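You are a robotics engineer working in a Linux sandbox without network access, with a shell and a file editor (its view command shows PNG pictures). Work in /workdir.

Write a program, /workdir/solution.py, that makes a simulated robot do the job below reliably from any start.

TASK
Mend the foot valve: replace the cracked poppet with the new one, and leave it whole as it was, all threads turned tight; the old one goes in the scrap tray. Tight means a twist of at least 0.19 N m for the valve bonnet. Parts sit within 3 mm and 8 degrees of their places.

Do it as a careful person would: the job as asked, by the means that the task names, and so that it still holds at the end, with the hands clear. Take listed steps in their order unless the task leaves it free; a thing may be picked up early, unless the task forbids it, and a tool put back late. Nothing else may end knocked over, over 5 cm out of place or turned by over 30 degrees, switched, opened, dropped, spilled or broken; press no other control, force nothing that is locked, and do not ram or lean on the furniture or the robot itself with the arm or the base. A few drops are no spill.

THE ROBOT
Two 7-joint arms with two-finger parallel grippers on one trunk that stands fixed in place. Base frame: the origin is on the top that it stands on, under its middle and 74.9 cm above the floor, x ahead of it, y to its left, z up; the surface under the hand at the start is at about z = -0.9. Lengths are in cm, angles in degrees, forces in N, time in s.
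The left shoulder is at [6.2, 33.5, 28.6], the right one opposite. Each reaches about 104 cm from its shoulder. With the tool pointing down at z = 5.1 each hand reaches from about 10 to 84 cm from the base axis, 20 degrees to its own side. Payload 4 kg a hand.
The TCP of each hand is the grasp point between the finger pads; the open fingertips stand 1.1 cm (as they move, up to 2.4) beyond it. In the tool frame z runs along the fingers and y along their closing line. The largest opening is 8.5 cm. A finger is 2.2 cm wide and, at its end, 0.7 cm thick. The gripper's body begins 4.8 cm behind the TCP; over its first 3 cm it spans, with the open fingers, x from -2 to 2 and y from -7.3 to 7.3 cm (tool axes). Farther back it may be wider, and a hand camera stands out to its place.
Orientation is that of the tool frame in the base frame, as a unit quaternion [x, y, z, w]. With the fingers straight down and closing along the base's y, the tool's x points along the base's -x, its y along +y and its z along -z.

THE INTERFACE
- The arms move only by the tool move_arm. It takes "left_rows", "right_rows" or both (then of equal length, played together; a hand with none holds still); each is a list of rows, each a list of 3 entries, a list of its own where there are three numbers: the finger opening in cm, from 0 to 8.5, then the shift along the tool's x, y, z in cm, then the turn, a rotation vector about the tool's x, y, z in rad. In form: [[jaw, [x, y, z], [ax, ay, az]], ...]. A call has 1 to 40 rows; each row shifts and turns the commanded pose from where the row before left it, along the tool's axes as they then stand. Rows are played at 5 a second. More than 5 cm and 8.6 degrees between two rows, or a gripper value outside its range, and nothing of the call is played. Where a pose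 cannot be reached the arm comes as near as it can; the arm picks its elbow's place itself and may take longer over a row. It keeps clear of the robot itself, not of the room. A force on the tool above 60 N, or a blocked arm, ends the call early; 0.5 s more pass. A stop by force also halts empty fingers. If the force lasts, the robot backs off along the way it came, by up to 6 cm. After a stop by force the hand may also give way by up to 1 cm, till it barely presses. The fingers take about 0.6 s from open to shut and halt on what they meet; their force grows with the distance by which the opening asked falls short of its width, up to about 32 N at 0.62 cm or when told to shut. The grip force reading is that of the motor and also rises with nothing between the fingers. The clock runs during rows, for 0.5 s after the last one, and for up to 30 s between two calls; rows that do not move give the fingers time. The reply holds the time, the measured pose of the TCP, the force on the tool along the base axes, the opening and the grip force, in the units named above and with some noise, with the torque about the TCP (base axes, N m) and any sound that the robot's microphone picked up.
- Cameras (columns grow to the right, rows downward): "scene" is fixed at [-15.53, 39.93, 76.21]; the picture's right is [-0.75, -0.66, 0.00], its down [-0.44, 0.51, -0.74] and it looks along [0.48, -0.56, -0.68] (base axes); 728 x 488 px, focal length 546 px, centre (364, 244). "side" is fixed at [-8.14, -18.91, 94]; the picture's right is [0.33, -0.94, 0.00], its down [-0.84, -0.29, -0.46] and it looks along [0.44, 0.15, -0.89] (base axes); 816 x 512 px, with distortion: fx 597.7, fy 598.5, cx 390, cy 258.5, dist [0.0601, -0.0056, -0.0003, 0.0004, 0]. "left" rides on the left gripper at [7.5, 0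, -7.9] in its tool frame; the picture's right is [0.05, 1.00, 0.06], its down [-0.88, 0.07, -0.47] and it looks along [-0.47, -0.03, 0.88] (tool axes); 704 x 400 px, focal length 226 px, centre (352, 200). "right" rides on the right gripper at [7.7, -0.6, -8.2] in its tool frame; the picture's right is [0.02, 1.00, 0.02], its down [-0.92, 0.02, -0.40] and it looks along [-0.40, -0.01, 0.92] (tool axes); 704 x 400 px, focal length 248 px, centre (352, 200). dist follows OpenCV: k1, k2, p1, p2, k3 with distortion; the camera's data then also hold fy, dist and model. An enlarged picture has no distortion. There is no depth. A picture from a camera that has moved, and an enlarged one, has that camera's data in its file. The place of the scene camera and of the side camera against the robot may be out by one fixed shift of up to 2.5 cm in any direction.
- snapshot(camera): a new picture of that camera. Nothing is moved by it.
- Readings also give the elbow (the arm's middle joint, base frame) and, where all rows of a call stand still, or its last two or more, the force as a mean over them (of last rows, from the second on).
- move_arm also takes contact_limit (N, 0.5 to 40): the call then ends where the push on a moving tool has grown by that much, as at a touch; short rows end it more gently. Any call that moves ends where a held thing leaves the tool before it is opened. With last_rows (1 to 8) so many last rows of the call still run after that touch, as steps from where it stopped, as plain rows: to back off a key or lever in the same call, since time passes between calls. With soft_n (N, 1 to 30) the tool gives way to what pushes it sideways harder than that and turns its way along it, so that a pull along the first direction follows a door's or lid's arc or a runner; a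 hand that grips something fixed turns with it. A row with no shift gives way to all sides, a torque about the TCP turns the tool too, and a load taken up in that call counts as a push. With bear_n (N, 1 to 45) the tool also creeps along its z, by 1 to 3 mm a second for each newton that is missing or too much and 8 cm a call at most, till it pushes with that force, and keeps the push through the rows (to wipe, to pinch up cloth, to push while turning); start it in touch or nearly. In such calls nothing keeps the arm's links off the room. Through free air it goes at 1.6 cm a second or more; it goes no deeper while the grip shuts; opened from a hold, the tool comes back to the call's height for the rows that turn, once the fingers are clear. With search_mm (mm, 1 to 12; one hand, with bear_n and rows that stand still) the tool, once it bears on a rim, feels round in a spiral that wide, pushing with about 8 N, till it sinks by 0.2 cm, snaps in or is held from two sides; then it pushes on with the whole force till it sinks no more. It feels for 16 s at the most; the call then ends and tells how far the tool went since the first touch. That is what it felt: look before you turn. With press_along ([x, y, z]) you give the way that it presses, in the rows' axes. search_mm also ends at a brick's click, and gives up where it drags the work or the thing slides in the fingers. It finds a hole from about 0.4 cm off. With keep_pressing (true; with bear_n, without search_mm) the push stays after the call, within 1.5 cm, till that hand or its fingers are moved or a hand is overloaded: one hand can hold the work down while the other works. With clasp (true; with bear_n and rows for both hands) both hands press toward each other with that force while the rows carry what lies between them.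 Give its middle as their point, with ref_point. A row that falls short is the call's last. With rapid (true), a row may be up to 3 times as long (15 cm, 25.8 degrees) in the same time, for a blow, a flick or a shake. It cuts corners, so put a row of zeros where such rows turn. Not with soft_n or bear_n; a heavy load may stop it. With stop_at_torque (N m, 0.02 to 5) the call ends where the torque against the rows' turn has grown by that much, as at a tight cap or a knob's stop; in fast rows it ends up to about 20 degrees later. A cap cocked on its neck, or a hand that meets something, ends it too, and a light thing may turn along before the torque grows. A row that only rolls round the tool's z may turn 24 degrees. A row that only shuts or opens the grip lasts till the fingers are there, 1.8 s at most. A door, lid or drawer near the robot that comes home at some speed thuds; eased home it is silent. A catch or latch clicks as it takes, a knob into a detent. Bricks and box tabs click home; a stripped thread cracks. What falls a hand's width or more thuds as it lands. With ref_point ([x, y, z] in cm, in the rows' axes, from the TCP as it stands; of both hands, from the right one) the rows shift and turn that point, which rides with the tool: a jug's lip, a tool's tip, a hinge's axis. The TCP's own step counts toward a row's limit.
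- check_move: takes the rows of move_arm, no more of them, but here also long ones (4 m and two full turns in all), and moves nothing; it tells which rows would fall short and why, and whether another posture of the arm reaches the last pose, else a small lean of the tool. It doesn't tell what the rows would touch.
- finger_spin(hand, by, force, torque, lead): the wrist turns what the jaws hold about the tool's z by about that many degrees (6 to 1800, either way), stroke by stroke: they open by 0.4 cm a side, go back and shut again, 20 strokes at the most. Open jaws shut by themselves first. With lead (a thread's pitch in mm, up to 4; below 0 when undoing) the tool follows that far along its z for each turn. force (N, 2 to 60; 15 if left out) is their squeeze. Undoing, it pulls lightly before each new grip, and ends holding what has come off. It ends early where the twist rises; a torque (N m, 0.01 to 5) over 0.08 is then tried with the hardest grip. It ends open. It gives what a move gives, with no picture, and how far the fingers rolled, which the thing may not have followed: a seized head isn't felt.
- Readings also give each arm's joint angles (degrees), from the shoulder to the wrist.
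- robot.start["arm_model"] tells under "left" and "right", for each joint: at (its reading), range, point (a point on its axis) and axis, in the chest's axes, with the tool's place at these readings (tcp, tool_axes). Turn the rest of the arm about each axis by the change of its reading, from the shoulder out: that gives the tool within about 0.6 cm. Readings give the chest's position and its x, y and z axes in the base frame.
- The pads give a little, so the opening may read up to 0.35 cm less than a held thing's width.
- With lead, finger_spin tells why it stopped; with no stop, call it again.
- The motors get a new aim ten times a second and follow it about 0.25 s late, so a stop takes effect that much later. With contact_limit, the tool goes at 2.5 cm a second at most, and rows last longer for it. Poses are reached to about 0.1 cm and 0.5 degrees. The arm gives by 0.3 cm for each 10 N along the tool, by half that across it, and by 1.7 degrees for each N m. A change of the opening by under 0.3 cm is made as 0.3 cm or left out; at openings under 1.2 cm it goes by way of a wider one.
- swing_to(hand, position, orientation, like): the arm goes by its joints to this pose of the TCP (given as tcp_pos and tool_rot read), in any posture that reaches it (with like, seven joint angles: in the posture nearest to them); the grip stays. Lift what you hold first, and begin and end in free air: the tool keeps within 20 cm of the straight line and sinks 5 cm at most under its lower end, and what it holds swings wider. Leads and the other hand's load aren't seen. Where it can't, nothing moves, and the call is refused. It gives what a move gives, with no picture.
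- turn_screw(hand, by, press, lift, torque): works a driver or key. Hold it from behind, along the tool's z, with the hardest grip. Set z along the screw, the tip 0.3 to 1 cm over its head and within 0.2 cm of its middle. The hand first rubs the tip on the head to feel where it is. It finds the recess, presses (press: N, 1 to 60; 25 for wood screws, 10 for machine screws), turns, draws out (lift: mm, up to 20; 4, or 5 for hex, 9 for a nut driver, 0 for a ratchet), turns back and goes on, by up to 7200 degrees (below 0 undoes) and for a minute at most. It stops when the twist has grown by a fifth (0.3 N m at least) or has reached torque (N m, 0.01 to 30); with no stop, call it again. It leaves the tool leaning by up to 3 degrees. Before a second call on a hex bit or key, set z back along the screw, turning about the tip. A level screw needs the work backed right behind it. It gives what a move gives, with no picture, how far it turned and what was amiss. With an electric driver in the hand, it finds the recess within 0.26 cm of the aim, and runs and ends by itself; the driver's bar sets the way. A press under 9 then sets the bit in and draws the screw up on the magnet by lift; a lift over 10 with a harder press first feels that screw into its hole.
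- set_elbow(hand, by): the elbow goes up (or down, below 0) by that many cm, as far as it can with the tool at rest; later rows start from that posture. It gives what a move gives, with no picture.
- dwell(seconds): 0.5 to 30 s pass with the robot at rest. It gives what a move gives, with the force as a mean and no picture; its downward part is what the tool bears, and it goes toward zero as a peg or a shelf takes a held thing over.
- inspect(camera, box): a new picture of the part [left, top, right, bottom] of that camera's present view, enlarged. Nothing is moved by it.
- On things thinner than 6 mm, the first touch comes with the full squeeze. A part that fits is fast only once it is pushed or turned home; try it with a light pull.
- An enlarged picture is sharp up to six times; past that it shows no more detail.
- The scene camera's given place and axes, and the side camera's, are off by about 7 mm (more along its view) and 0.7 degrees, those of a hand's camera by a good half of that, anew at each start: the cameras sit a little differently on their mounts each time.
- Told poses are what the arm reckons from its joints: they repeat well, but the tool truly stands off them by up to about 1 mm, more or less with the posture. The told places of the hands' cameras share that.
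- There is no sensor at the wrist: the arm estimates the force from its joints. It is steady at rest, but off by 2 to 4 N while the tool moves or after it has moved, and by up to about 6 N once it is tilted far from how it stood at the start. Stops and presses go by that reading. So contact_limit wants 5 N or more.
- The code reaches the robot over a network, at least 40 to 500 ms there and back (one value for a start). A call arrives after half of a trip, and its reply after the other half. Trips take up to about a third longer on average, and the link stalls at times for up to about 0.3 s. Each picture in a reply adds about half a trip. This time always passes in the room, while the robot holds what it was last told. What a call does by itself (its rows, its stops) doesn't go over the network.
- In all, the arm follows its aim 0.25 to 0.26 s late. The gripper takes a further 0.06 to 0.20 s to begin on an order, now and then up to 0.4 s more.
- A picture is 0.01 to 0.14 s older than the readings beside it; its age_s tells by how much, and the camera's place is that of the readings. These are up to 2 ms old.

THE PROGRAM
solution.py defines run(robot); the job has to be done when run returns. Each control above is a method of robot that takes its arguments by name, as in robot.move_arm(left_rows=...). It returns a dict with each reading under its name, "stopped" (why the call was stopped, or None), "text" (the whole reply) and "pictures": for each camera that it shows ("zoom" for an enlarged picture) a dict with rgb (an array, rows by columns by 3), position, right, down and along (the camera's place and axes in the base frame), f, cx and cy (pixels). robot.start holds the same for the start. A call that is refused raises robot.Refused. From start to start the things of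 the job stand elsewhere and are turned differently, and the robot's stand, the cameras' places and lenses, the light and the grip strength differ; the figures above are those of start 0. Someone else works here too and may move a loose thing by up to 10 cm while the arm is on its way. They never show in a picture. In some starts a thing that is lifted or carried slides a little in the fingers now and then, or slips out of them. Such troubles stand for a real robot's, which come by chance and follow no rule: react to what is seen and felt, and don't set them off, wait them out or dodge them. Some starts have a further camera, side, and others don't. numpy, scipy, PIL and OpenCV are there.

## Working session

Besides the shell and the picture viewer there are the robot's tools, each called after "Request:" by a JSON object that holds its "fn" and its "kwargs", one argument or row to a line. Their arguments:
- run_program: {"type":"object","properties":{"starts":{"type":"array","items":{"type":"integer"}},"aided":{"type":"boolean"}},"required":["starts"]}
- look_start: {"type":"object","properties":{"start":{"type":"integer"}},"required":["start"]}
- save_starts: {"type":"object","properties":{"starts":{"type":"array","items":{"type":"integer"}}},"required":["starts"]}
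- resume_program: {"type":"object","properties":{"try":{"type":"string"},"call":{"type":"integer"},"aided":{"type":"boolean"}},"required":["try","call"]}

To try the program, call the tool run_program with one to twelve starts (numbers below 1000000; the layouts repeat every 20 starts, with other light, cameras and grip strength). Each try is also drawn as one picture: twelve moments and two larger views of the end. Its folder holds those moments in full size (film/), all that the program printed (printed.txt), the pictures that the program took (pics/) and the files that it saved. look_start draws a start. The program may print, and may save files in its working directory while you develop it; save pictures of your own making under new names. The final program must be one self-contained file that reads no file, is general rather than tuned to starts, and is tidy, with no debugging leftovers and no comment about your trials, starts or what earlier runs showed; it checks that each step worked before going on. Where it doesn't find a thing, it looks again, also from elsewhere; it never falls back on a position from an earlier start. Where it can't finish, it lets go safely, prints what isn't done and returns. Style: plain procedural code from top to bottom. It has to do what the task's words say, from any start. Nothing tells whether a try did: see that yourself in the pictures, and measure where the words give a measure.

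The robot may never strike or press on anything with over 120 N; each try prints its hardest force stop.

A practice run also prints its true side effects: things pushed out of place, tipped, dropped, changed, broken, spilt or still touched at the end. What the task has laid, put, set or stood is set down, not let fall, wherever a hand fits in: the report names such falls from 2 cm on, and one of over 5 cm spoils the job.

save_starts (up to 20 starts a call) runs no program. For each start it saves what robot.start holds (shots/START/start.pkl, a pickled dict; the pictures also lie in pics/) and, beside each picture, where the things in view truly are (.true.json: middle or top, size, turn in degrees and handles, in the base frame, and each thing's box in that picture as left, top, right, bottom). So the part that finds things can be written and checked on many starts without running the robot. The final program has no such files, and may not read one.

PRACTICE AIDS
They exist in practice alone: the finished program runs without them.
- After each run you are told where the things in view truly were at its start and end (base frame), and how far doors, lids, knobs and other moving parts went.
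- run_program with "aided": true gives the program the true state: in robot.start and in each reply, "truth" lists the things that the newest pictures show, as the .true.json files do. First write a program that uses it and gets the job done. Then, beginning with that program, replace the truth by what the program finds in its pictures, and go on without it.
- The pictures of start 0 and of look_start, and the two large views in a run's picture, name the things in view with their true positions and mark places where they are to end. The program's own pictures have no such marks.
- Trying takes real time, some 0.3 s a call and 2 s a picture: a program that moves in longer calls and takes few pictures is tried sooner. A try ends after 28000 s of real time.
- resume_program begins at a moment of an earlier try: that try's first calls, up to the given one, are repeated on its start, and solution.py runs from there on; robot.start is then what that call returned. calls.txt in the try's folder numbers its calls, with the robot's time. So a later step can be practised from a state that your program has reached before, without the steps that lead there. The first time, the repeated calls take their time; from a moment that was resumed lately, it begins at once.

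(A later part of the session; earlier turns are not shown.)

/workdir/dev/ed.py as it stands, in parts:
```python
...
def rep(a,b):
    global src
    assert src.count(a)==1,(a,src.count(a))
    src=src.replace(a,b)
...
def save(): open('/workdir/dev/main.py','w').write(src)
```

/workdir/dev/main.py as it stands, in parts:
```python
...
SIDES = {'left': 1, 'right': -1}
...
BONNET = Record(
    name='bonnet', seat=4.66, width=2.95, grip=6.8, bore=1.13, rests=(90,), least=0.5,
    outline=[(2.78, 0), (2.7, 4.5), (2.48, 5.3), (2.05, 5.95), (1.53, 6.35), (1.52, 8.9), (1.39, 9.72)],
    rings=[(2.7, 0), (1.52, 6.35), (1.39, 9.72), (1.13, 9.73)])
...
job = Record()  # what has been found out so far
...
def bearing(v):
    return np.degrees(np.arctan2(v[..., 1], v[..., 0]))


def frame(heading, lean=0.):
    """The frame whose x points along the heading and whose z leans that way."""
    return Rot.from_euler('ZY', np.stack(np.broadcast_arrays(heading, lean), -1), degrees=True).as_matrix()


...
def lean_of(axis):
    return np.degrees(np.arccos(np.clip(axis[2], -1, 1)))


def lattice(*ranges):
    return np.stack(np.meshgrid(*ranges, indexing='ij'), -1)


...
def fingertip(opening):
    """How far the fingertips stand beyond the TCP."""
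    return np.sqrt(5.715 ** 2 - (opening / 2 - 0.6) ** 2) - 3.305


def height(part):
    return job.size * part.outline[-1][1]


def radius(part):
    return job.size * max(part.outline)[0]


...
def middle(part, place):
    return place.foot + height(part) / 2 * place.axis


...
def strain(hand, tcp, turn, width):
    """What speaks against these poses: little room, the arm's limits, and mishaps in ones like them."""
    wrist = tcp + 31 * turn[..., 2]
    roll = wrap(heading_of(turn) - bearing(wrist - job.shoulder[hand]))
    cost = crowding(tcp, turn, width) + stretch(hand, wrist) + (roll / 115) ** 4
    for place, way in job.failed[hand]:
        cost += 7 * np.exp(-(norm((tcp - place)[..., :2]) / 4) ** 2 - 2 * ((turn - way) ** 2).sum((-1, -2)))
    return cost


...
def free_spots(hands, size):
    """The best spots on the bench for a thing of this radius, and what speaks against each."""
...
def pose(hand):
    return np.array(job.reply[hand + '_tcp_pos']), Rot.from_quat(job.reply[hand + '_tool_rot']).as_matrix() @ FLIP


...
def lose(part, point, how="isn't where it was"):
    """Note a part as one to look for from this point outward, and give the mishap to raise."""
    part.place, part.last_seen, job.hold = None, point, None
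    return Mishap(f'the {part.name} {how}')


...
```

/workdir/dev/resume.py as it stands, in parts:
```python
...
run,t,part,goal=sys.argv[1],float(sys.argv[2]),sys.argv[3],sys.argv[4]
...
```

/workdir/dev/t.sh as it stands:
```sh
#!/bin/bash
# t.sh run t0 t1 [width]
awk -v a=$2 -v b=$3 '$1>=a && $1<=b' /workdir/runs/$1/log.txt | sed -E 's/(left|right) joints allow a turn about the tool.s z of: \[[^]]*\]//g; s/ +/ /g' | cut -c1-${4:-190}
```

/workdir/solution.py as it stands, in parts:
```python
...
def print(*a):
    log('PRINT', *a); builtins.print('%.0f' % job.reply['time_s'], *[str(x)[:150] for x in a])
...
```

```bash
cd /workdir && sed -n 920,1340p dev/main.py
```

```text
                stand_at(hand, station)
                view = look_at(hand, part, guess, 1)
                place = best_fit([view], part, guess)
                if is_it([view], part, place):
                    yield place
                    if norm(pose(hand)[0] - station) > 1:  # it may have been moved while the hand came closer
                        waiting.append(floor_under(middle(part, place)))
                    ruled_out.append(middle(part, guess))


def confirm(part, guess):
    """The part's place, if close views show it near the guess; None if they don't or can't be had."""
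    for _ in range(3):
        try:
            views = close_views(part, guess)
        except Mishap:
            back_off()
        else:
            place = best_fit(views, part, guess)
            return place if is_it(views, part, place) else None
    return None


def at_rest(part, place):
    """The place made exact, where the part simply stands or lies."""
    centre, lean = middle(part, place), lean_of(place.axis)
    doubt = 45 / max(height(part), 2 * radius(part))
    lean = 0 if lean < max(8, doubt) else next((rest for rest in part.rests if abs(rest - lean) < doubt - 3), lean)
    axis = frame(bearing(place.axis), lean)[:, 2].round(9)
    seen, on_floor = Record(foot=centre - height(part) / 2 * axis, axis=axis), resting(part, floor_under(centre), axis)
    sunk = seen.foot[2] - underside(part, axis) < job.bench
    return on_floor if sunk or norm(on_floor.foot - seen.foot) < 0.35 else seen


def hunt(part):
    """Find a part that isn't where it was, and how it lies."""
    for guess in sightings(part):
        place = confirm(part, guess)
        if place:
            part.place = at_rest(part, place)
            return
    raise Stuck(f"the {part.name} can't be found")


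# ---------------------------------------------------------------- handling the parts

def lose(part, point, how="isn't where it was"):
    """Note a part as one to look for from this point outward, and give the mishap to raise."""
    part.place, part.last_seen, job.hold = None, point, None
    return Mishap(f'the {part.name} {how}')


def miss(hold, how):
    """Note that a hold has failed and may have shifted the part, and give the mishap to raise."""
    hold.part.hemmed_in = True
    lose(hold.part, middle(hold.part, hold.place))
    return failure(hold.hand, hold.tcp, hold.turn, f'{how} the {hold.part.name}')


def is_held(hold):
    return -0.4 < opening(hold.hand) - hold.width < 0.2


def look_again(hand, part, place):
    """Check from close by that a part is at this place, and note where exactly."""
    part.place = locate(hand, part, place, 1.2)
    if not part.place:
        raise lose(part, middle(part, place))
    if part in (OLD, NEW, SPACER) and where(part) == 'valve':
        job.valve[:2] = (job.valve[:2] + 2 * part.place.foot[:2]) / 3


def just_over(hold, place, tcp):
    """Where the TCP is when the fingertips have risen clear of the part."""
    return tcp * FLAT + (max(top(hold.part, place) + 0.9, place.foot[2] + 3) + 2.5) * UP


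def reach_for(part, goal):
    """Put the open fingers round a part, after a last look at it, and give the hold."""
    hold = best_hold(part, goal)
    hand = hold.hand
    if is_contorted(hand):
        start_afresh(hand)
    make_way(hand, hold.tcp)
    job.jaw[hand] = float(hold.width + GAP)
    travel(hand, just_over(hold, hold.place, hold.tcp), hold.turn)
    look_again(hand, part, hold.place)
    heading = hold.heading + wrap(bearing(part.place.axis) - bearing(hold.place.axis)) * (0 < abs(hold.lean) < 180)
    hold = hold_on(part, part.place, hand, heading, hold.hand_lean, hold.offset)
    settle(hand, just_over(hold, hold.place, hold.tcp), hold.turn)
    short = feel(hand, hold.tcp, hold.turn, 0.35, 7)
    if short > (0.35 if where(part) == 'valve' else min(1, 0.45 * (top(part, part.place) - job.bench))):
        raise miss(hold, "can't get round")
    if short > 0.35:  # a finger rests on something beside it
        hold.tcp, hold.true = pose(hand)[0] + 0.15 * UP, False
        go(hand, (hold.tcp, hold.turn))
    return hold


def lay_aside(part):
    """Take a part that has rolled up against something by the faces of its widest piece, and lay it on a free spot."""
    measure_room(part)
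    place, part.hemmed_in = part.place, False
    faces = [job.size * z for r, z in part.outline if r > 0.8 * max(part.outline)[0]]
    width = faces[-1] - faces[0]
    headings, leans = lattice(bearing(place.axis) + [-90, 90], range(-30, 31, 10)).reshape(-1, 2).T
    turns = frame(headings, leans)
    tcps = place.foot + np.mean(faces) * place.axis + (fingertip(width) + (-0.1 if part.bore else 1.05)) * turns[..., 2]
    tcps += 0.3 * np.sign(leans)[:, None] * frame(headings)[..., 0]
    costs = {hand: strain(hand, tcps, turns, width + GAP) + fuss(hand, headings) + abs(leans) / 15 for hand in SIDES}
    hand = min(SIDES, key=lambda hand: costs[hand].min())
    tcp, turn = tcps[costs[hand].argmin()], turns[costs[hand].argmin()]
    aside = free_spots([hand], 5)[0][0] + (tcp[2] - place.foot[2] + underside(part, place.axis)) * UP
    turns = frame(HEADINGS) @ turn
    make_way(hand, tcp)
    job.jaw[hand] = float(width + GAP)
    travel(hand, tcp, turn)
    lose(part, aside)
    set_jaws(hand, 0)
    travel(hand, aside, turns[np.argmin(strain(hand, aside, turns, width + GAP) + abs(HEADINGS) / 80)])
    set_jaws(hand, width + GAP)


def unscrew(hold):
    """Turn the bonnet stroke by stroke, until it follows a light pull."""
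    hand, tcp = hold.hand, hold.tcp
    first, last = frame(hold.heading - STROKE / 2), frame(hold.heading + STROKE / 2)
    for _ in range(24):
        go(hand, (tcp, first))
        set_jaws(hand, 0)
        tcp = tcp + PITCH * STROKE / 360 * UP
        go(hand, (tcp, last))
        play(hand, rows_through(hand, [(tcp + 0.9 * UP, pose(hand)[1])], 0.15, 4), contact_limit=12)
        if pose(hand)[0][2] > tcp[2] + 0.75:
            return
        set_jaws(hand, hold.width + 1)
    raise Stuck("the bonnet doesn't come off")


def pick_up(part, goal):
    hold = reach_for(part, goal)
    hand = hold.hand
    if part is BONNET and where(part) == 'valve':
        unscrew(hold)
    else:
        set_jaws(hand, 0)
        tcp, turn = pose(hand)
        hold.foot = (hold.place.foot - tcp) @ turn * [1, 0, 1]
    if not is_held(hold):
        raise miss(hold, 'gets no grip on')
    job.hold, part.place, part.hemmed_in = hold, None, False
    tcp, turn = hold.tcp * FLAT + pose(hand)[0] * UP, frame(heading_of(pose(hand)[1]), hold.hand_lean)
    if feel(hand, tcp + 3 * UP, turn, 0.5, 14) > 0.5:
        feel(hand, tcp, turn, 0.3)
        lose(part, tcp)
        raise failure(hand, tcp, turn, f"can't lift the {part.name}")
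    go(hand, (at_least(tcp + 3 * UP, clear_level()), turn), step=1.5)


def lower(hold, put):
    """Lower what is held till it bears; True if it has then got to its place."""
    hand, part = hold.hand, hold.part
    fitting = in_valve(part, put.place)
    slack = 1.15 if (part is BONNET if fitting else not hold.true) else 0.35  # the bonnet comes to rest on its thread
    for nudge in [(0, 0), (1, 0), (-1, 0), (0, 1), (0, -1), (1, 1), (-1, -1), (1, -1), (-1, 1)][:9 if fitting else 1]:
        tcp = put.tcp + 0.2 * frame(heading_of(put.turn))[:, :2] @ nudge
        settle(hand, tcp * FLAT + pose(hand)[0] * UP, put.turn)
        early = feel(hand, tcp - UP, put.turn, 0.15) - 1
        if early < slack:
            return early > -0.8
        if early < slack + height(part) - job.size * part.grip:  # it may have slid down in the fingers
            foot = put.place.foot + tcp - put.tcp
            guesses = [Record(foot=foot + up * UP, axis=put.place.axis) for up in np.arange(0, early + 0.3, 0.06)]
            if search([look_at(hand, part, guesses[0], 1)], part, guesses, 0, 0.08)[0].foot[2] < foot[2] + slack:
                return True
        go(hand, (pose(hand)[0] + 0.6 * UP, put.turn))
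    return False


def put_down(goal):
    hold = job.hold
    hand, part = hold.hand, hold.part
    measure_room()
    put = best_put(hold, *targets(part, hand, goal))
    make_way(hand, put.tcp)
    travel(hand, put.tcp * FLAT + (clear_level() if part.bore and in_valve(part, put.place) else put.tcp[2] + 3.5) * UP, put.turn)
    if not lower(hold, put):
        hold.true = False
        raise failure(hand, put.tcp, put.turn, f"can't set the {part.name} down there")
    job.hold, part.place = None, Record(foot=put.place.foot + (pose(hand)[0] - put.tcp) * FLAT, axis=put.place.axis)
    if part is BONNET and where(part) == 'valve':
        part.place.foot += 0.65 * UP
    set_jaws(hand, hold.width + GAP)
    go(hand, (just_over(hold, part.place, pose(hand)[0]), put.turn), step=1)
    look_again(hand, part, part.place)


def back_off():
    """After a mishap: let go of what isn't properly held, rise, and take a better posture if need be."""
    hand = min(SIDES, key=lambda hand: (job.stance[hand] != 'working', pose(hand)[0][2]))
    if not job.hold and job.jaw[hand] == 0:
        set_jaws(hand, max(opening(hand), 2.5) + GAP)
    tcp, turn = pose(hand)
    if tcp[2] < clear_level() - 0.5:
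        homeward = Rot.from_rotvec(0.07 * job.cramped * frame(bearing(home(hand) - tcp))[:, 1]).as_matrix()
        feel(hand, at_least(tcp, clear_level()), homeward @ turn, 0.5, 20)
    if job.cramped:
        start_afresh(hand)
        job.cramped = False


def keep_at(step, *details):
    """Take a step again and again, backing off after each mishap, until it reports that it is done."""
    mishaps, shaken = 0, False
    for _ in range(40):
        try:
            if shaken:
                back_off()
            shaken = False
            if step(*details):
                return
        except (Mishap, job.robot.Refused) as mishap:
            print('Trying again:', mishap)
            mishaps, shaken = mishaps + 1, True
            if mishaps > 12:
                break
    raise Stuck('too many tries have failed')


def bring(part, goal):
    """One step toward having the part in the valve, in the tray or on the bench; True once it is there."""
    if job.hold:
        put_down(goal)
    elif not part.place:
        hunt(part)
    elif where(part) != goal:
        if part.hemmed_in and part is not BONNET and abs(part.place.axis[2]) < 0.4:
            lay_aside(part)
        else:
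            pick_up(part, goal)
    return part.place and where(part) == goal


def tighten():
    """Turn the bonnet until the twist stops it twice running; True if it then sits as low as it did at first."""
    keep_at(bring, BONNET, 'valve')
    hold = reach_for(BONNET, 'valve')
    hand, stops = hold.hand, 0
    tcp = job.valve + (job.size * (BONNET.seat + BONNET.grip) + 0.4 + fingertip(hold.width)) * UP
    for _ in range(24):
        go(hand, (tcp, frame(hold.heading + STROKE / 2)))
        job.reply = job.robot.finger_spin(hand=hand, by=STROKE, force=30, torque=TWIST, lead=10 * PITCH)
        stops = stops + 1 if 'rose to the torque' in job.reply['text'] else 0
        set_jaws(hand, hold.width + GAP)
        if stops == 2:
            break
    go(hand, (tcp, hold.turn), (just_over(hold, BONNET.place, tcp), hold.turn), step=1)
    BONNET.place = refine(close_views(BONNET, seated(BONNET)), BONNET, seated(BONNET), 0.5)
    if stops == 2 and BONNET.place.foot[2] < seated(BONNET).foot[2] + 0.3:
        return True
    keep_at(bring, BONNET, 'bench')
    return False


# ---------------------------------------------------------------- the job

def take_stock(robot):
    start, level = robot.start, np.zeros(BENCH.shape[:2])
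    vars(job).update(
        robot=robot, reply=start, hold=None, cramped=False, size=1., bench=-0.5, valve=0 * UP, whole_view={}, heights=None,
        clutter=level, fixed=level, tray=level > 0, jaw=dict.fromkeys(SIDES, 8.5), stance=dict.fromkeys(SIDES, 'working'),
        mount_error=dict.fromkeys(SIDES, 0 * UP), failed={hand: [] for hand in SIDES},
        shoulder={hand: FLAT * start['arm_model'][hand]['point'][0] + UP * start['arm_model'][hand]['point'][1]
                  + start['chest position'] for hand in SIDES})
    for part in PARTS:
        part.place, part.hemmed_in, part.pieces = None, False, edge_pieces(part)


def ready_arms():
    """Bring both arms, high over the bench, into a posture in which the wrists can roll either way."""
    for hand in SIDES:
        tcp, turn = pose(hand)
        play(hand, rows_through(hand, [(tcp * FLAT + 42 * UP, turn)], 3.5, 8))
    for hand in sorted(SIDES, key=lambda hand: -SIDES[hand] * pose(hand)[0][1]):
        tcp, turn = pose(hand)
        play(hand, rows_through(hand, [(np.array([min(tcp[0], 40), tcp[1], 42]), turn)], 3.5, 8))
        straighten(hand)
    return True


def check_camera(hand):
    """Measure how the hand's camera sits, against another background if the pads don't stand out."""
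    job.whole_view[hand] = look(hand)
    fits = []
    for station in STATIONS:
        stand_at(hand, np.array(station) * [1., SIDES[hand], 1])
        views = []
        for width in (5, 1.5):
            set_jaws(hand, width)
            tcp, turn = pose(hand)
            views.append(look(hand, tcp + turn @ [1.1, 0, -0.3], 2.4))
        set_jaws(hand, 8.5)
        fits.append(mount_error(views))
        if fits[-1][1] > 0.8:
            break
    job.mount_error[hand] = max(fits, key=lambda fit: fit[1])[0]
    job.whole_view[hand] = look(hand)
    return True


def overviews(stations):
    views = []
    for hand, station in stations:
        stand_at(hand, station)
        views.append(look(hand))
    return views


def map_bench(views, stations):
    """Look over the bench from some more stations; True if the views then show the valve and the tray."""
    views += overviews([(hand, np.array(station) * [1., side, 1]) for hand, side in SIDES.items() for station in stations])
    spots = lattice(np.arange(2, 51, 6), np.arange(-42, 43, 6), job.bench + np.array([-0.6, 0.6])).reshape(-1, 3)
    bonnet = search(views, BONNET, [Record(foot=spot + BONNET.seat * UP, axis=UP) for spot in spots], 3, 0.5)[0]
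    tray = find_tray(views)
    if tray is None or bonnet.score < 0.2:
        return False
    job.valve, job.tray, BONNET.place = bonnet.foot * FLAT + job.bench * UP, tray, bonnet
    job.fixed = fixed_things(views)
    gap = CELL * ndimage.distance_transform_edt((job.fixed == 0) & ~tray)
    hidden = gap < np.interp(BENCH[..., 0], [6, 10, 18], [30, 6, 3])  # by the things that are known
    job.clutter = np.minimum(skyline(views), np.where(hidden, 0.5, 30))
    job.clutter[:, [0, -1]] = 20  # for what may stand beyond the map
    return True


def touch_bench():
    """Find the bench's height with the fingertips."""
    measure_room()
    hand = min(SIDES, key=lambda hand: stretch(hand, job.valve + 42 * UP))
    spot = free_spots([hand], 4)[0][0]
    turn = frame(HEADINGS[np.argmin(strain(hand, spot + 2.6 * UP, frame(HEADINGS), 2) + fuss(hand, HEADINGS))])
    make_way(hand, spot)
    job.jaw[hand] = 2.
    travel(hand, spot + 4.5 * UP, turn)
    if not 0.3 < feel(hand, spot, turn, 0.15) < 4.1:
        raise failure(hand, spot, turn, "doesn't find the bench")
    job.bench = job.valve[2] = pose(hand)[0][2] - fingertip(opening(hand))
    return True


def measure_valve():
    """Find the valve's axis and size from close by, and from them the places of the parts inside."""
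    views, fits = close_views(BONNET, seated(BONNET)), []
    for job.size in np.arange(0.9, 1.1, 0.005):
        fits.append((refine(views, BONNET, search(views, BONNET, [seated(BONNET)], 1.5, 0.1)[0], 0), job.size))
    bonnet, job.size = max(fits, key=lambda fit: fit[0].score)
    job.valve[:2] = bonnet.foot[:2]
    for part in (BONNET, GUIDE, SPRING, SPACER, OLD):
        part.place = seated(part)
    return bonnet.score > 0.85 * BONNET.least


def find_new_poppet():
    NEW.last_seen = job.valve
    hunt(NEW)
    job.clutter = np.where(covered(NEW, 1) > 0, 0, job.clutter)
    return True


def survey():
    for hand in SIDES:
        keep_at(check_camera, hand)
    views = []
    if not (map_bench(views, STATIONS[:2]) or map_bench(views, STATIONS[2:])):
        raise Stuck("the valve or the scrap tray can't be found")
    for step in (touch_bench, measure_valve, find_new_poppet):
        keep_at(step)


def check_scrap():
    """Look at the tray afresh, as someone may have moved it; True if the cracked poppet is in it."""
    stations = stations_near(BENCH[job.tray].mean(0))
    tray = find_tray(overviews([station for station in stations if station[0] == stations[0][0]][1::-1]))
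    job.tray = job.tray if tray is None else tray
    if OLD.place:
        look_again(stations[0][0], OLD, OLD.place)
    if OLD.place and where(OLD) == 'tray':
        return True
    keep_at(bring, OLD, 'tray')
    return False


def hands_clear():
    """Set down what is still held and take both hands up out of the way."""
    if job.hold:
        put_down('bench')
    for hand in SIDES:
        if job.stance[hand] == 'working':
            back_off()
            stand_at(hand, home(hand))
    return True


def run(robot):
    take_stock(robot)
    steps = [('get the arms ready', keep_at, ready_arms), ('find the things', survey)]
    steps += [(f'take off the {part.name}', keep_at, bring, part, 'bench') for part in (BONNET, GUIDE, SPRING, SPACER)]
    steps += [('scrap the cracked poppet', keep_at, bring, OLD, 'tray')]
    steps += [(f'fit the {part.name}', keep_at, bring, part, 'valve') for part in (NEW, SPACER, SPRING, GUIDE, BONNET)]
    steps += [('tighten the bonnet', keep_at, tighten), ('check the scrap tray', keep_at, check_scrap)]
    try:
        while steps:
            steps[0][1](*steps[0][2:])
            del steps[0]
        print('The valve is mended.')
    except Exception as trouble:
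        print(f'Stopping: {trouble}. Not done:', ', '.join(step[0] for step in steps))
    try:
        keep_at(hands_clear)
    except Stuck:
        print("Not done: the hands couldn't be taken clear.")
```

```bash
cd /workdir && cat dev/ed.py && cat dev/resume.py && cat dev/build.sh && cat dev/shim.py && grep -n "Trying again\|Stopping" runs/033_start256/printed.txt | head -30
```

```text
# usage: exec this, then rep(a,b) ..., save()
src=open('/workdir/dev/main.py').read()
def rep(a,b):
    global src
    assert src.count(a)==1,(a,src.count(a))
    src=src.replace(a,b)
def func(name,text):
    "replace a whole top-level function"
    global src
    i=src.index('\ndef '+name+'(')+1; j=src.find('\n\n\n',i); j=len(src)-1 if j<0 else j
    src=src[:i]+text.strip('\n')+src[j:] if text.strip() else src[:i]+src[j+3:]
def save(): open('/workdir/dev/main.py','w').write(src)
# resume.py run time part goal -> dev/scn.py for resume_program; prints the call number
import sys,re,pickle,zlib,base64,numpy as np
run,t,part,goal=sys.argv[1],float(sys.argv[2]),sys.argv[3],sys.argv[4]
d='/workdir/runs/'+run; J=pickle.load(open(d+'/job.pkl','rb')); J.pop('heights')
vec=lambda s:np.array([float(x) for x in s.split()])
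P={};M={};hand=None
for l in open(d+'/log.txt'):
    if float(l.split()[0])>t: break
    m=re.search(r'> check_camera (\w+)',l)
    if m: hand=m[1]
    m=re.search(r'= mount_error .* -> \[\[([^]]*)\]',l)
    if m: M[hand]=vec(m[1])
    m=re.search(r'refine ([a-z ]+) 1 \{foot=\[([^]]*)\] axis=\[([^]]*)\]',l) or re.search(r'is_it \[view, view\] ([a-z ]+) \{foot=\[([^]]*)\] axis=\[([^]]*)\].*-> True',l)
    if m: P[m[1]]=(vec(m[2]),vec(m[3]))
J['mount_error']=M
open('/workdir/dev/scn.py','w').write(f'''
def scenario(robot):
    import zlib, base64
    take_stock(robot); J, P = pickle.loads(zlib.decompress(base64.b64decode({base64.b64encode(zlib.compress(pickle.dumps((J,P))))})))
    vars(job).update(J)
    for p in PARTS: p.place = Record(foot=P[p.name][0], axis=P[p.name][1]) if p.name in P else seated(p)
    for h in SIDES: job.whole_view[h] = look(h); job.jaw[h] = min(8.5, opening(h))
    idle = max(SIDES, key=lambda h: abs(pose(h)[0][1])); job.stance[idle] = 'parked' if pose(idle)[0][2] > 38 else 'leaning'; job.inward = 45
    lose({part}, middle({part}, {part}.place)); {part}.hemmed_in = True
    try: keep_at(bring, {part}, '{goal}'); print('OK')
    except Stuck as e: print('STUCK', e)
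''')
print([l for l in open(d+'/calls.txt') if (m:=re.findall(r'[0-9]+\.[0-9]',l)) and abs(float(m[0])-t)<3])
#!/bin/bash
# build.sh [extra files]: dev build with logging
cd /workdir && cat dev/main.py dev/shim.py "$@" > solution.py && python -c "import solution" && rm -rf __pycache__ && echo built

# ======== DEV SHIM ========
import builtins, pickle, time, functools, traceback
np.set_printoptions(precision=2, suppress=True, linewidth=200)
DEV = dict(n=0, depth=0, truth=[], tag='', rgb=None)
def log(*a):
    with open('log.txt', 'a') as f: builtins.print('%6.1f' % job.reply['time_s'], ' ' * DEV['depth'], *a, file=f)
def print(*a):
    log('PRINT', *a); builtins.print('%.0f' % job.reply['time_s'], *[str(x)[:150] for x in a])
def short(x):
    if isinstance(x, Record):
        d = vars(x)
        if 'outline' in d: return x.name
        if 'tone' in d: return 'view'
        if 'slant' in d: return f'hold({x.hand} h{x.heading:.0f} l{x.hand_lean:.0f} s{x.slant:.0f} tcp{x.tcp} foot{x.foot})'
        return '{' + ' '.join(f'{k}={short(v)}' for k, v in d.items()) + '}'
    if isinstance(x, np.ndarray):
        if x.shape == (3, 3): return 'h%.0f/l%.0f' % (heading_of(x), -np.degrees(np.arcsin(np.clip(x[2, 0], -1, 1))))
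        return str(x) if x.size < 8 else 'array'
    if isinstance(x, (list, tuple)): return '[' + ', '.join(short(v) for v in x[:4]) + ']'
    if isinstance(x, (float, np.floating)): return '%.2f' % x
    return getattr(x, '__name__', str(x))
def traced(name, enter=False, extra=None):
    f = globals()[name]
    @functools.wraps(f)
    def g(*a, **k):
        if enter: log('>', name, *map(short, a)); DEV['depth'] += 1; tag, DEV['tag'] = DEV['tag'], name
        t = time.process_time()
        try: r = f(*a, **k)
        finally:
            if enter: DEV['depth'] -= 1; DEV['tag'] = tag
        if r is not None or not enter: log('=', name, *([] if enter else map(short, a)), '->', short(r), 'cpu %.1f' % (time.process_time() - t), extra(r, *a) if extra else '')
        return r
    globals()[name] = g
TN = {'bonnet': 'valve bonnet', 'spring': 'valve spring', 'spacer': 'spring spacer'}
def terr(part, place):
    for x in DEV['truth']:
        if x['name'] == TN.get(part.name, part.name) and 'centre' in x:
            return 'TRUTH %s tilt %s' % (x['centre'], x.get('tilt')) + (' ERR %s' % (middle(part, place) - x['centre']) if place else '')
    return ''
for _n in 'pick_up put_down hunt unscrew tighten touch_bench close_views check_camera check_scrap lower back_off hands_clear'.split(): traced(_n, True)
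traced('map_bench', True, lambda r, *a: f'valve {job.valve} {short(BONNET.place)} tray {BENCH[job.tray].mean(0) if r else None}')
traced('measure_valve', True, lambda r: f'valve {job.valve} size {job.size:.3f} ' + terr(BONNET, BONNET.place))
traced('best_hold', extra=lambda h, *a: 'strain %.1f' % strain_holding(h, h.tcp, h.turn))
traced('locate', extra=lambda r, h, p, *a: terr(p, r)); traced('best_fit', extra=lambda r, v, p, *a: terr(p, r)); traced('mount_error'); traced('is_it')
_refine = refine
def refine(views, part, place, *a):
    r = _refine(views, part, place, *a)
    if len(a) < 2 and a != (0,): log('refine', part.name, len(views), short(r), 'moved', r.foot - place.foot)
    return r
_look = look
def look(hand, point=None, half=None):
    v = _look(hand, point, half); DEV['n'] += 1
    d = {k: x for k, x in vars(v).items() if k not in ('tone', 'fields')}
    d.update(png=cv2.imencode('.png', DEV['rgb'])[1], truth=DEV['truth'], cam=hand, state=dict(size=job.size, bench=job.bench, valve=job.valve.copy()))
    name = 'w%03d_%s.pkl' % (DEV['n'], DEV['tag']); pickle.dump(d, open(name, 'wb')); log('look', name, short(point))
    return v
class Proxy:
    def __init__(s, robot): s.robot = robot; s.start = robot.start; s.Refused = robot.Refused
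    def __getattr__(s, name):
        def call(**k):
            try: r = getattr(s.robot, name)(**k)
            except s.Refused as e: log('REFUSED', name, str(e)[:300]); raise
            h = k.get('hand') or ('left' if 'left_rows' in k else 'right')
            text = [l for l in r["text"].split("\n") if not l.startswith(("left_", "right_", "chest", "time_s", "left joints", "right joints"))]
            if name in ('snapshot', 'inspect'):
                DEV['truth'] = r.get('truth') or []; DEV['rgb'] = r['pictures'][k['camera'] if name == 'snapshot' else 'zoom']['rgb']
            elif name == 'check_move':
                if 'every row' not in r['text']: log('CHECK', r['text'][:330].replace('\n', ' '))
            else:
                R = Rot.from_quat(r[h + '_tool_rot']).as_matrix() @ FLIP
                log('.', name[:4], h[0], len(k.get(h + '_rows', [])), k.get('contact_limit', ''), r[h + '_tcp_pos'], short(R), 'F', r[h + '_contact_force'], 'Mz', r[h + '_moment'][2], 'o', r[h + '_opening'], 'j', [int(x) for x in r[h + '_joint angles']], 'ez', int(r[h + '_elbow'][2]), *[t.replace("the force on the tool changed by as much as was asked; the commanded pose now lies on the row's line, as far along as the tool got", 'TOUCH') for t in text])
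            return r
        return call
_run = run
def run(robot):
    try: (globals().get('scenario') or _run)(Proxy(robot))
    except Exception: builtins.print(traceback.format_exc()[-900:])
    pickle.dump({k: v for k, v in vars(job).items() if k in ('size', 'bench', 'valve', 'clutter', 'fixed', 'tray', 'heights')}, open('job.pkl', 'wb'))
1:321 Trying again: the bonnet has slipped out of the fingers
2:541 Trying again: the spacer has slipped out of the fingers
3:605 Trying again: the cracked poppet has slipped out of the fingers
4:769 Trying again: the stem guide has slipped out of the fingers
5:864 Trying again: the right hand gets no grip on the stem guide
6:956 Trying again: the stem guide isn't where it was
7:1028 Trying again: no hand can get at the bonnet
8:1028 Trying again: no hand can get at the bonnet
9:1028 Trying again: no hand can get at the bonnet
10:1028 Trying again: no hand can get at the bonnet
11:1028 Trying again: no hand can get at the bonnet
12:1028 Trying again: no hand can get at the bonnet
13:1028 Trying again: no hand can get at the bonnet
14:1028 Trying again: no hand can get at the bonnet
15:1028 Trying again: no hand can get at the bonnet
16:1028 Trying again: no hand can get at the bonnet
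17:1028 Trying again: no hand can get at the bonnet
18:1028 Trying again: no hand can get at the bonnet
19:1028 Trying again: no hand can get at the bonnet
```

```bash
cd /workdir && cat dev/k.sh && dev/k.sh 033_start256 0 3000 | cut -c1-220 | tail -40
```

```text
#!/bin/bash
# key lines: k.sh run t0 t1
/workdir/dev/t.sh $1 $2 $3 900 | grep -E "PRINT|best_hold|view, view\] [a-z]|locate|refine|> lower" | sed -E 's/ cpu [0-9.]+//; s/= best_fit \[view, view\] ([a-z ]+) \{[^}]*\}/2v/; s/= locate [a-z]+ [a-z ]+ \{[^}]*\} 1.20 -> (\{[^}]*\})?/loc/; s/hold\([^)]*\) \{cost/{cost/; s/foot=//g; s/axis=//g; s/= best_hold//; s/Trying again: //; s/ moved.*//' | grep -v -e " loc *$" -e close_views -e is_it -e locNone | cut -c1-${4:-170}
 747.2 refine spring 1 {[ 17.85 -19.43 6.45] [0. 0. 1.] score=0.64}
 747.2  stem guide valve -> hold(left h-75 l0 s0 tcp[30.15 16.47 3.04] foot[ 0. 0. -3.]) strain 1.3
 757.1 refine stem guide 1 {[30.16 16.47 0.05] [0. 0. 1.] score=0.78}
 769.0 PRINT the stem guide has slipped out of the fingers
 787.1 2v -> {[30.69 4.27 1.28] [-0.01 0.03 -1. ] score=0.82} 
 787.1  stem guide valve -> hold(left h-120 l-10 s170 tcp[30.79 4.49 2.55] foot[ 0.01 -0. -1.24]) strain 3.0
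 800.7 refine stem guide 1 {[30.69 4.22 1.35] [ 0. 0. -1.] score=0.76}
 820.8 > lower {cost=42.58 tcp=[30.18 18.18 2.66] turn=h-135/l-10 place={[30. 18. 1.33] [-0. -0. -1.]}}
 833.2 refine stem guide 1 {[29.94 17.87 1.39] [-0. -0. -1.] score=0.74}
 833.2  stem guide valve -> hold(right h15 l-25 s155 tcp[29.4 17.72 2.71] foot[-0.05 0. -1.43]) strain 0.8
 856.9 refine stem guide 1 {[29.99 17.88 1.39] [-0. -0. -1.] score=0.86}
 856.9 loc TRUTH [29.9, 17.9, 0.6] tilt 180 ERR [ 0.09 -0.02 0.12]
 863.9 PRINT the right hand gets no grip on the stem guide
 904.2 2v -> {[31.16 26.18 1.32] [-0. 0. -1.] score=0.76} TRUTH [31.2, 26.2, 0.6] tilt 180 ERR [-0.04 -0.02 0.05]
 904.2  stem guide valve -> hold(left h75 l-65 s115 tcp[30.85 25.02 2.11] foot[-0.2 0. -1.41]) strain 3.5
 918.9 refine stem guide 1 {[31.11 26.17 1.36] [ 0. 0. -1.] score=0.73}
 918.9 loc TRUTH [31.2, 26.2, 0.6] tilt 180 ERR [-0.09 -0.03 0.09]
 944.7 > lower {cost=39.39 tcp=[10.79 -8.71 2.88] turn=h-135/l45 place={[11.55 -7.95 1.92] [0.66 0.66 0.34]}}
 955.9 refine stem guide 1 {[10.02 -9.23 1.94] [0.64 0.68 0.34] score=0.19}
 955.9 PRINT the stem guide isn't where it was
 984.8 2v -> {[11.19 -8.21 -0.12] [0.01 0.01 1. ] score=0.82} TRUTH [11.2, -8.2, 0.6] tilt 0 ERR [-0. 0. -0.05]
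 984.8  stem guide valve -> hold(left h0 l0 s0 tcp[11.2 -8.2 3. ] foot[ 0. 0. -3.]) strain 1.1
1003.4 refine stem guide 1 {[11.22 -8.17 0.01] [0. 0. 1.] score=0.88}
1003.4 loc TRUTH [11.2, -8.2, 0.6] tilt 0 ERR [0.02 0.03 0.08]
1019.1 > lower {cost=1.15 tcp=[ 17.83 -19.46 12.02] turn=h0/l-0 place={[ 17.76 -19.46 8.99] [0. 0. 1.]}}
1028.5 refine stem guide 1 {[ 17.77 -19.46 8.98] [0. 0. 1.] score=0.86}
1028.5 PRINT no hand can get at the bonnet
1028.5 PRINT no hand can get at the bonnet
1028.5 PRINT no hand can get at the bonnet
1028.5 PRINT no hand can get at the bonnet
1028.5 PRINT no hand can get at the bonnet
1028.5 PRINT no hand can get at the bonnet
1028.5 PRINT no hand can get at the bonnet
1028.5 PRINT no hand can get at the bonnet
1028.5 PRINT no hand can get at the bonnet
1028.5 PRINT no hand can get at the bonnet
1028.5 PRINT no hand can get at the bonnet
1028.5 PRINT no hand can get at the bonnet
1028.5 PRINT no hand can get at the bonnet
1028.5 PRINT STUCK bonnet valve too many tries have failed
```

```bash
cd /workdir && python - <<'E'
exec(open('/workdir/dev/ed.py').read())
rep('''    """Take a part that has rolled up against something by the faces of its widest piece, and lay it on a free spot."""''',
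    '''    """Take a part that has rolled up against something by its widest piece, and lay it on a free spot."""''')
rep('''    width = faces[-1] - faces[0]
    headings, leans = lattice(bearing(place.axis) + [-90, 90], range(-30, 31, 10)).reshape(-1, 2).T
    turns = frame(headings, leans)
    tcps = place.foot + np.mean(faces) * place.axis + (fingertip(width) + (-0.1 if part.bore else 1.05)) * turns[..., 2]
''','''    width, ways = (2 * radius(part), [0, 180]) if part is BONNET else (faces[-1] - faces[0], [-90, 90])
    headings, leans = lattice(bearing(place.axis) + ways, range(-30, 31, 10)).reshape(-1, 2).T
    turns, over_axis = frame(headings, leans), -0.2 * radius(part) if part.bore else 1.05
    tcps = place.foot + np.mean(faces) * place.axis + (fingertip(width) + over_axis) * turns[..., 2]
''')
rep('''aside = free_spots([hand], 5)[0][0] +''','''aside = free_spots([hand], max(5, 0.75 * height(part)))[0][0] +''')
rep('''part.hemmed_in and part is not BONNET and abs''','''part.hemmed_in and abs''')
rep('''    """What speaks against these poses: little room, the arm's limits, and mishaps in ones like them."""''',
    '''    """What speaks against these poses: little room, the arm's limits, the trunk, and mishaps in ones like them."""''')
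rep('''    for place, way in job.failed[hand]:
''','''    cost += sum(np.exp((1 - point[..., 0]) / 1.5) * (SIDES[hand] * point[..., 1] < 10) for point in (tcp, wrist))
    for place, way in job.failed[hand]:
''')
rep('''    if not part.place:
        raise lose(part, middle(part, place))
''','''    if not part.place:
        if lean_of(place.axis):  # a lying part shows badly from some sides
            job.failed[hand].append(pose(hand))
        raise lose(part, middle(part, place))
''')
save()
E
python dev/resume.py 033_start256 1028.5 BONNET valve; dev/build.sh dev/scn.py; cat dev/plans.py | head -40
```

```text
['521 1026.0 s move_arm\n', '522 1027.2 s move_arm\n', '523 1028.5 s move_arm\n', '524 1028.8 s inspect\n']
built
import sys
src=open('/workdir/dev/off.py').read().replace('dev/main.py','dev/'+sys.argv[1]); exec(src)
import re
for d in sys.argv[2:]:
    loadjob(d); print(d)
    for sh in job.shoulder.values(): job.fixed[cells_near(sh,7.5)]=0; job.fixed[cells_near(sh,6.5)]=3; job.fixed[cells_near(sh,5.6)]=30
    job.clutter[:,[0,-1]]=20
    for p in PARTS: p.place=seated(p)
    l=[l for l in open(d+'/log.txt') if 'best_fit [view, view] new poppet' in l][0]
    f,a=[np.array([float(x) for x in s.split()]) for s in re.findall(r'foot=\[([^]]*)\] axis=\[([^]]*)\]',l)[1]]
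    NEW.place=Record(foot=f,axis=UP if a[2]>0.9 else frame(bearing(a),103)[:,2])
    job.clutter = np.where(covered(NEW, 1) > 0, 0, job.clutter)
    for p,g in [(p,'bench') for p in (BONNET,GUIDE,SPRING,SPACER)]+[(OLD,'tray')]+[(p,'valve') for p in (NEW,SPACER,SPRING,GUIDE,BONNET)]:
        if p in (BONNET,NEW,OLD,SPACER): plan(p,g)
        else:
            import io,contextlib
            with contextlib.redirect_stdout(io.StringIO()): plan(p,g)
```

Request:
{"fn": "resume_program", "kwargs": {
  "try": "033_start256",
  "call": 523,
  "aided": true
}}

```text
start 256: the program ran to its end; ended at 1232 s after 88 calls; force stops 0; side effects: none; picture: runs/034_start256/film.png
truly, at the start (base frame, cm): new poppet middle [9.1, -14.2, 3.4], turned 64.0 degrees; valve bonnet middle [17.7, -19.5, 9.6], turned -84.0 degrees; scrap tray top [19.7, 3.6, 0.3], turned -66.0 degrees; leaflet middle [41.8, -20.8, 12.8], turned -78.0 degrees; check valve carton middle [48.4, 24.5, 10.7], turned -97.0 degrees; float arm carton middle [55.2, -51.0, 5.8], turned -76.0 degrees; poppet block middle [19.1, -43.8, 3.3], turned -84.0 degrees
truly, at the end (base frame, cm): 
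1232 OK
```

```bash
cd /workdir && R="runs/024_start306 runs/024_start313 runs/024_start310 runs/025_start314 runs/024_start309 runs/024_start316 runs/025_start330 runs/025_start326"; (python dev/plans.py main_033.py $R > /tmp/pa.txt 2>&1 &  python dev/plans.py main.py $R > /tmp/pb.txt 2>&1; wait); diff /tmp/pa.txt /tmp/pb.txt | cut -c1-220 | head -40; wc -l /tmp/pa.txt
```

```text
5c5
<   new poppet:right h30 l0.0 s0 tcp[ 4.67 10.65  5.51] (0.2) > h30 (0.1) [14.29  4.2   2.72] [0. 0. 1.]
---
>   new poppet:right h30 l0.0 s0 tcp[ 4.67 10.65  5.51] (0.3) > h30 (0.1) [14.29  4.2   2.72] [0. 0. 1.]
19c19
<   new poppet:left h-37 l5.0 s108 tcp[ 4.1  -8.53  2.39] (2.6) > h90 (46.5) [33.   48.44  1.68] [-0.   -0.97 -0.22]
---
>   new poppet:left h-37 l5.0 s108 tcp[ 4.1  -8.53  2.39] (2.7) > h90 (46.5) [33.   48.44  1.68] [-0.   -0.97 -0.22]
49c49
<   new poppet:left h-37 l5.0 s108 tcp[ 4.1  -8.51  2.42] (2.2) > h-90 (42.3) [31.5  -3.42  1.72] [-0.    0.97 -0.22]
---
>   new poppet:left h-37 l5.0 s108 tcp[ 4.1  -8.51  2.42] (2.3) > h-90 (42.3) [31.5  -3.42  1.72] [-0.    0.97 -0.22]
58c58
<   new poppet:right h30 l0.0 s0 tcp[ 4.6  10.58  5.68] (0.2) > h30 (0.1) [14.2   4.1   2.75] [0. 0. 1.]
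---
>   new poppet:right h30 l0.0 s0 tcp[ 4.6  10.58  5.68] (0.3) > h30 (0.1) [14.2   4.1   2.75] [0. 0. 1.]
60 /tmp/pa.txt
```

View /workdir/runs/034_start256/film.png

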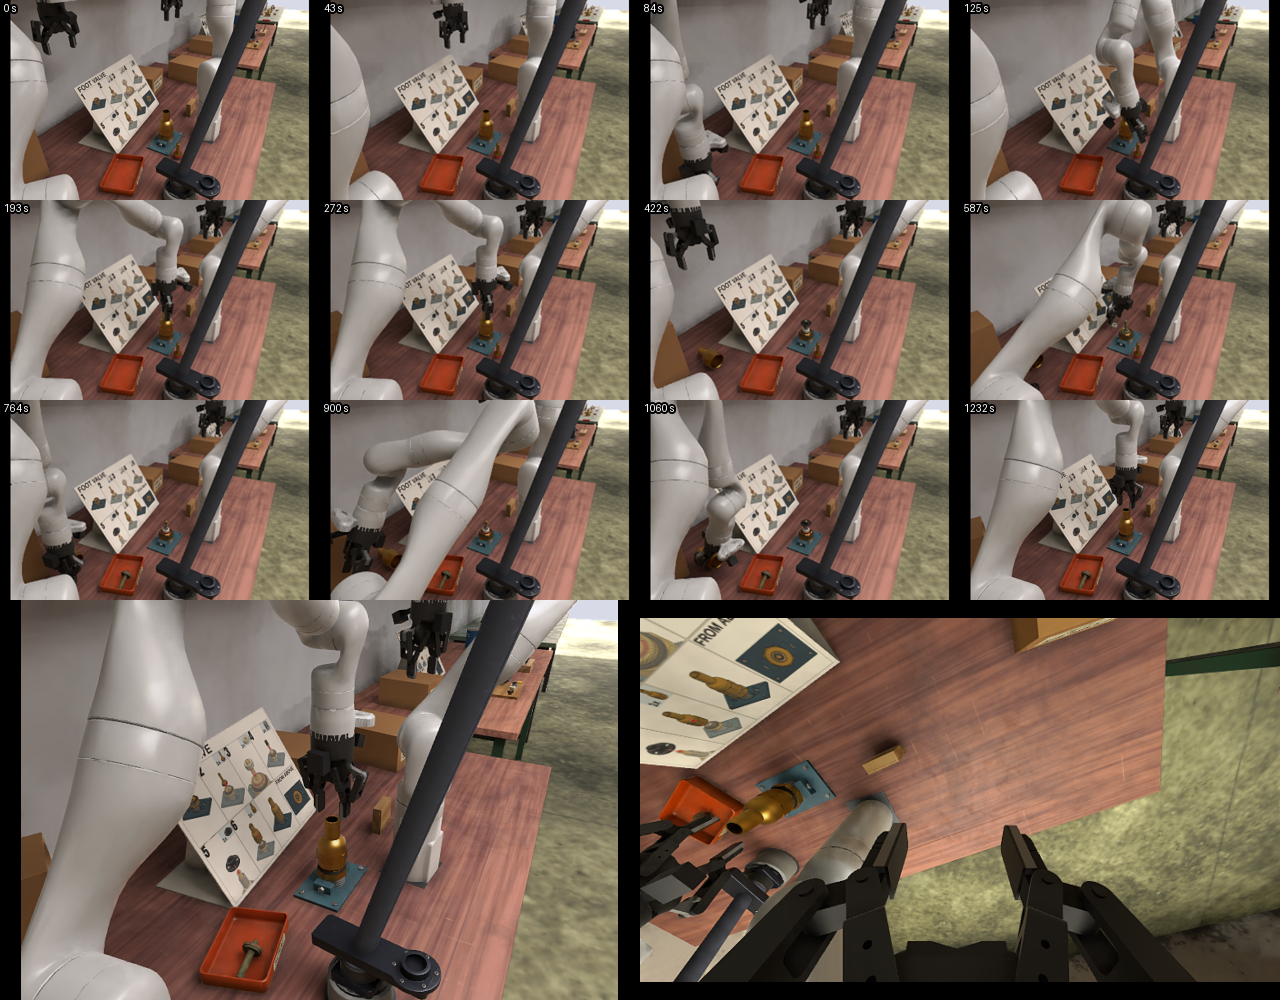

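```bash
cd /workdir && dev/k.sh 034_start256 0 3000 | cut -c1-200 | tail -30; cp dev/main.py dev/main_034.py
```

```text
1047.3 2v -> {[36.04 9.47 2.6 ] [ 1. -0.05 0.02] score=0.56} 
1096.3 2v -> {[27.86 18.84 2.74] [0.3 0.95 0.01] score=0.59} 
1096.3  bonnet valve -> hold(left h-107 l15 s105 tcp[30.07 25.86 4.53] foot[7.55 0. 0.24]) strain 1.8
1110.9 refine bonnet 1 {[27.72 18.72 2.84] [0.31 0.95 0. ] score=0.64}
1137.9 > lower {cost=44.24 tcp=[29.37 14.14 4.63] turn=h75/l15 place={[31.28 21.26 2.82] [-0.26 -0.97 0. ]}}
1147.4 refine bonnet 1 {[30.71 21.47 2.83] [-0.25 -0.97 0. ] score=0.75}
1147.4  bonnet valve -> hold(left h75 l-35 s55 tcp[28.39 12.62 4.42] foot[ 6.58 -0. -6.54]) strain 2.3
1155.0 refine bonnet 1 {[30.66 21.32 2.82] [-0.25 -0.97 0. ] score=0.59}
1180.1 > lower {cost=30.67 tcp=[28.86 15.36 9.11] turn=h-135/l55 place={[30. 16.5 -0.01] [ 0. -0. 1.]}}
1190.2 refine bonnet 1 {[30.48 16.89 -0.02] [0. 0. 1.] score=0.50}
1190.2  bonnet valve -> hold(left h-105 l0 s0 tcp[30.48 16.89 9.22] foot[ 0. 0. -9.24]) strain 1.1
1195.9 refine bonnet 1 {[30.51 16.92 0.05] [0. 0. 1.] score=0.79}
1211.5 > lower {cost=0.75 tcp=[ 17.76 -19.51 13.94] turn=h-90/l0 place={[ 17.76 -19.46 4.72] [ 0. -0. 1.]}}
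1231.7 refine bonnet 1 {[ 17.75 -19.57 5.48] [0. 0. 1.] score=0.80}
1231.7 PRINT OK
```

```bash
cd /workdir && cp dev/main.py solution.py && python -c "import solution" && rm -rf __pycache__ && grep -n -i -E "open\(|pickle|truth|debug|trial|\bstart [0-9]|run [0-9]|todo" solution.py; python -m pyflakes solution.py 2>&1 | head; awk '{ if (length($0)>140) print FILENAME": "FNR": "length($0) }' solution.py; python - <<'E'
import ast,re
src=open('/workdir/solution.py').read()
t=ast.parse(src)
for n in t.body:
    names=[n.name] if isinstance(n,(ast.FunctionDef,ast.ClassDef)) else [x.id for x in getattr(n,'targets',[]) if isinstance(x,ast.Name)]
    for name in names:
        if len(re.findall(r'\b'+name+r'\b',src))<2: print('unused',name)
E
```

```text
python3.13: No module named pyflakes
```

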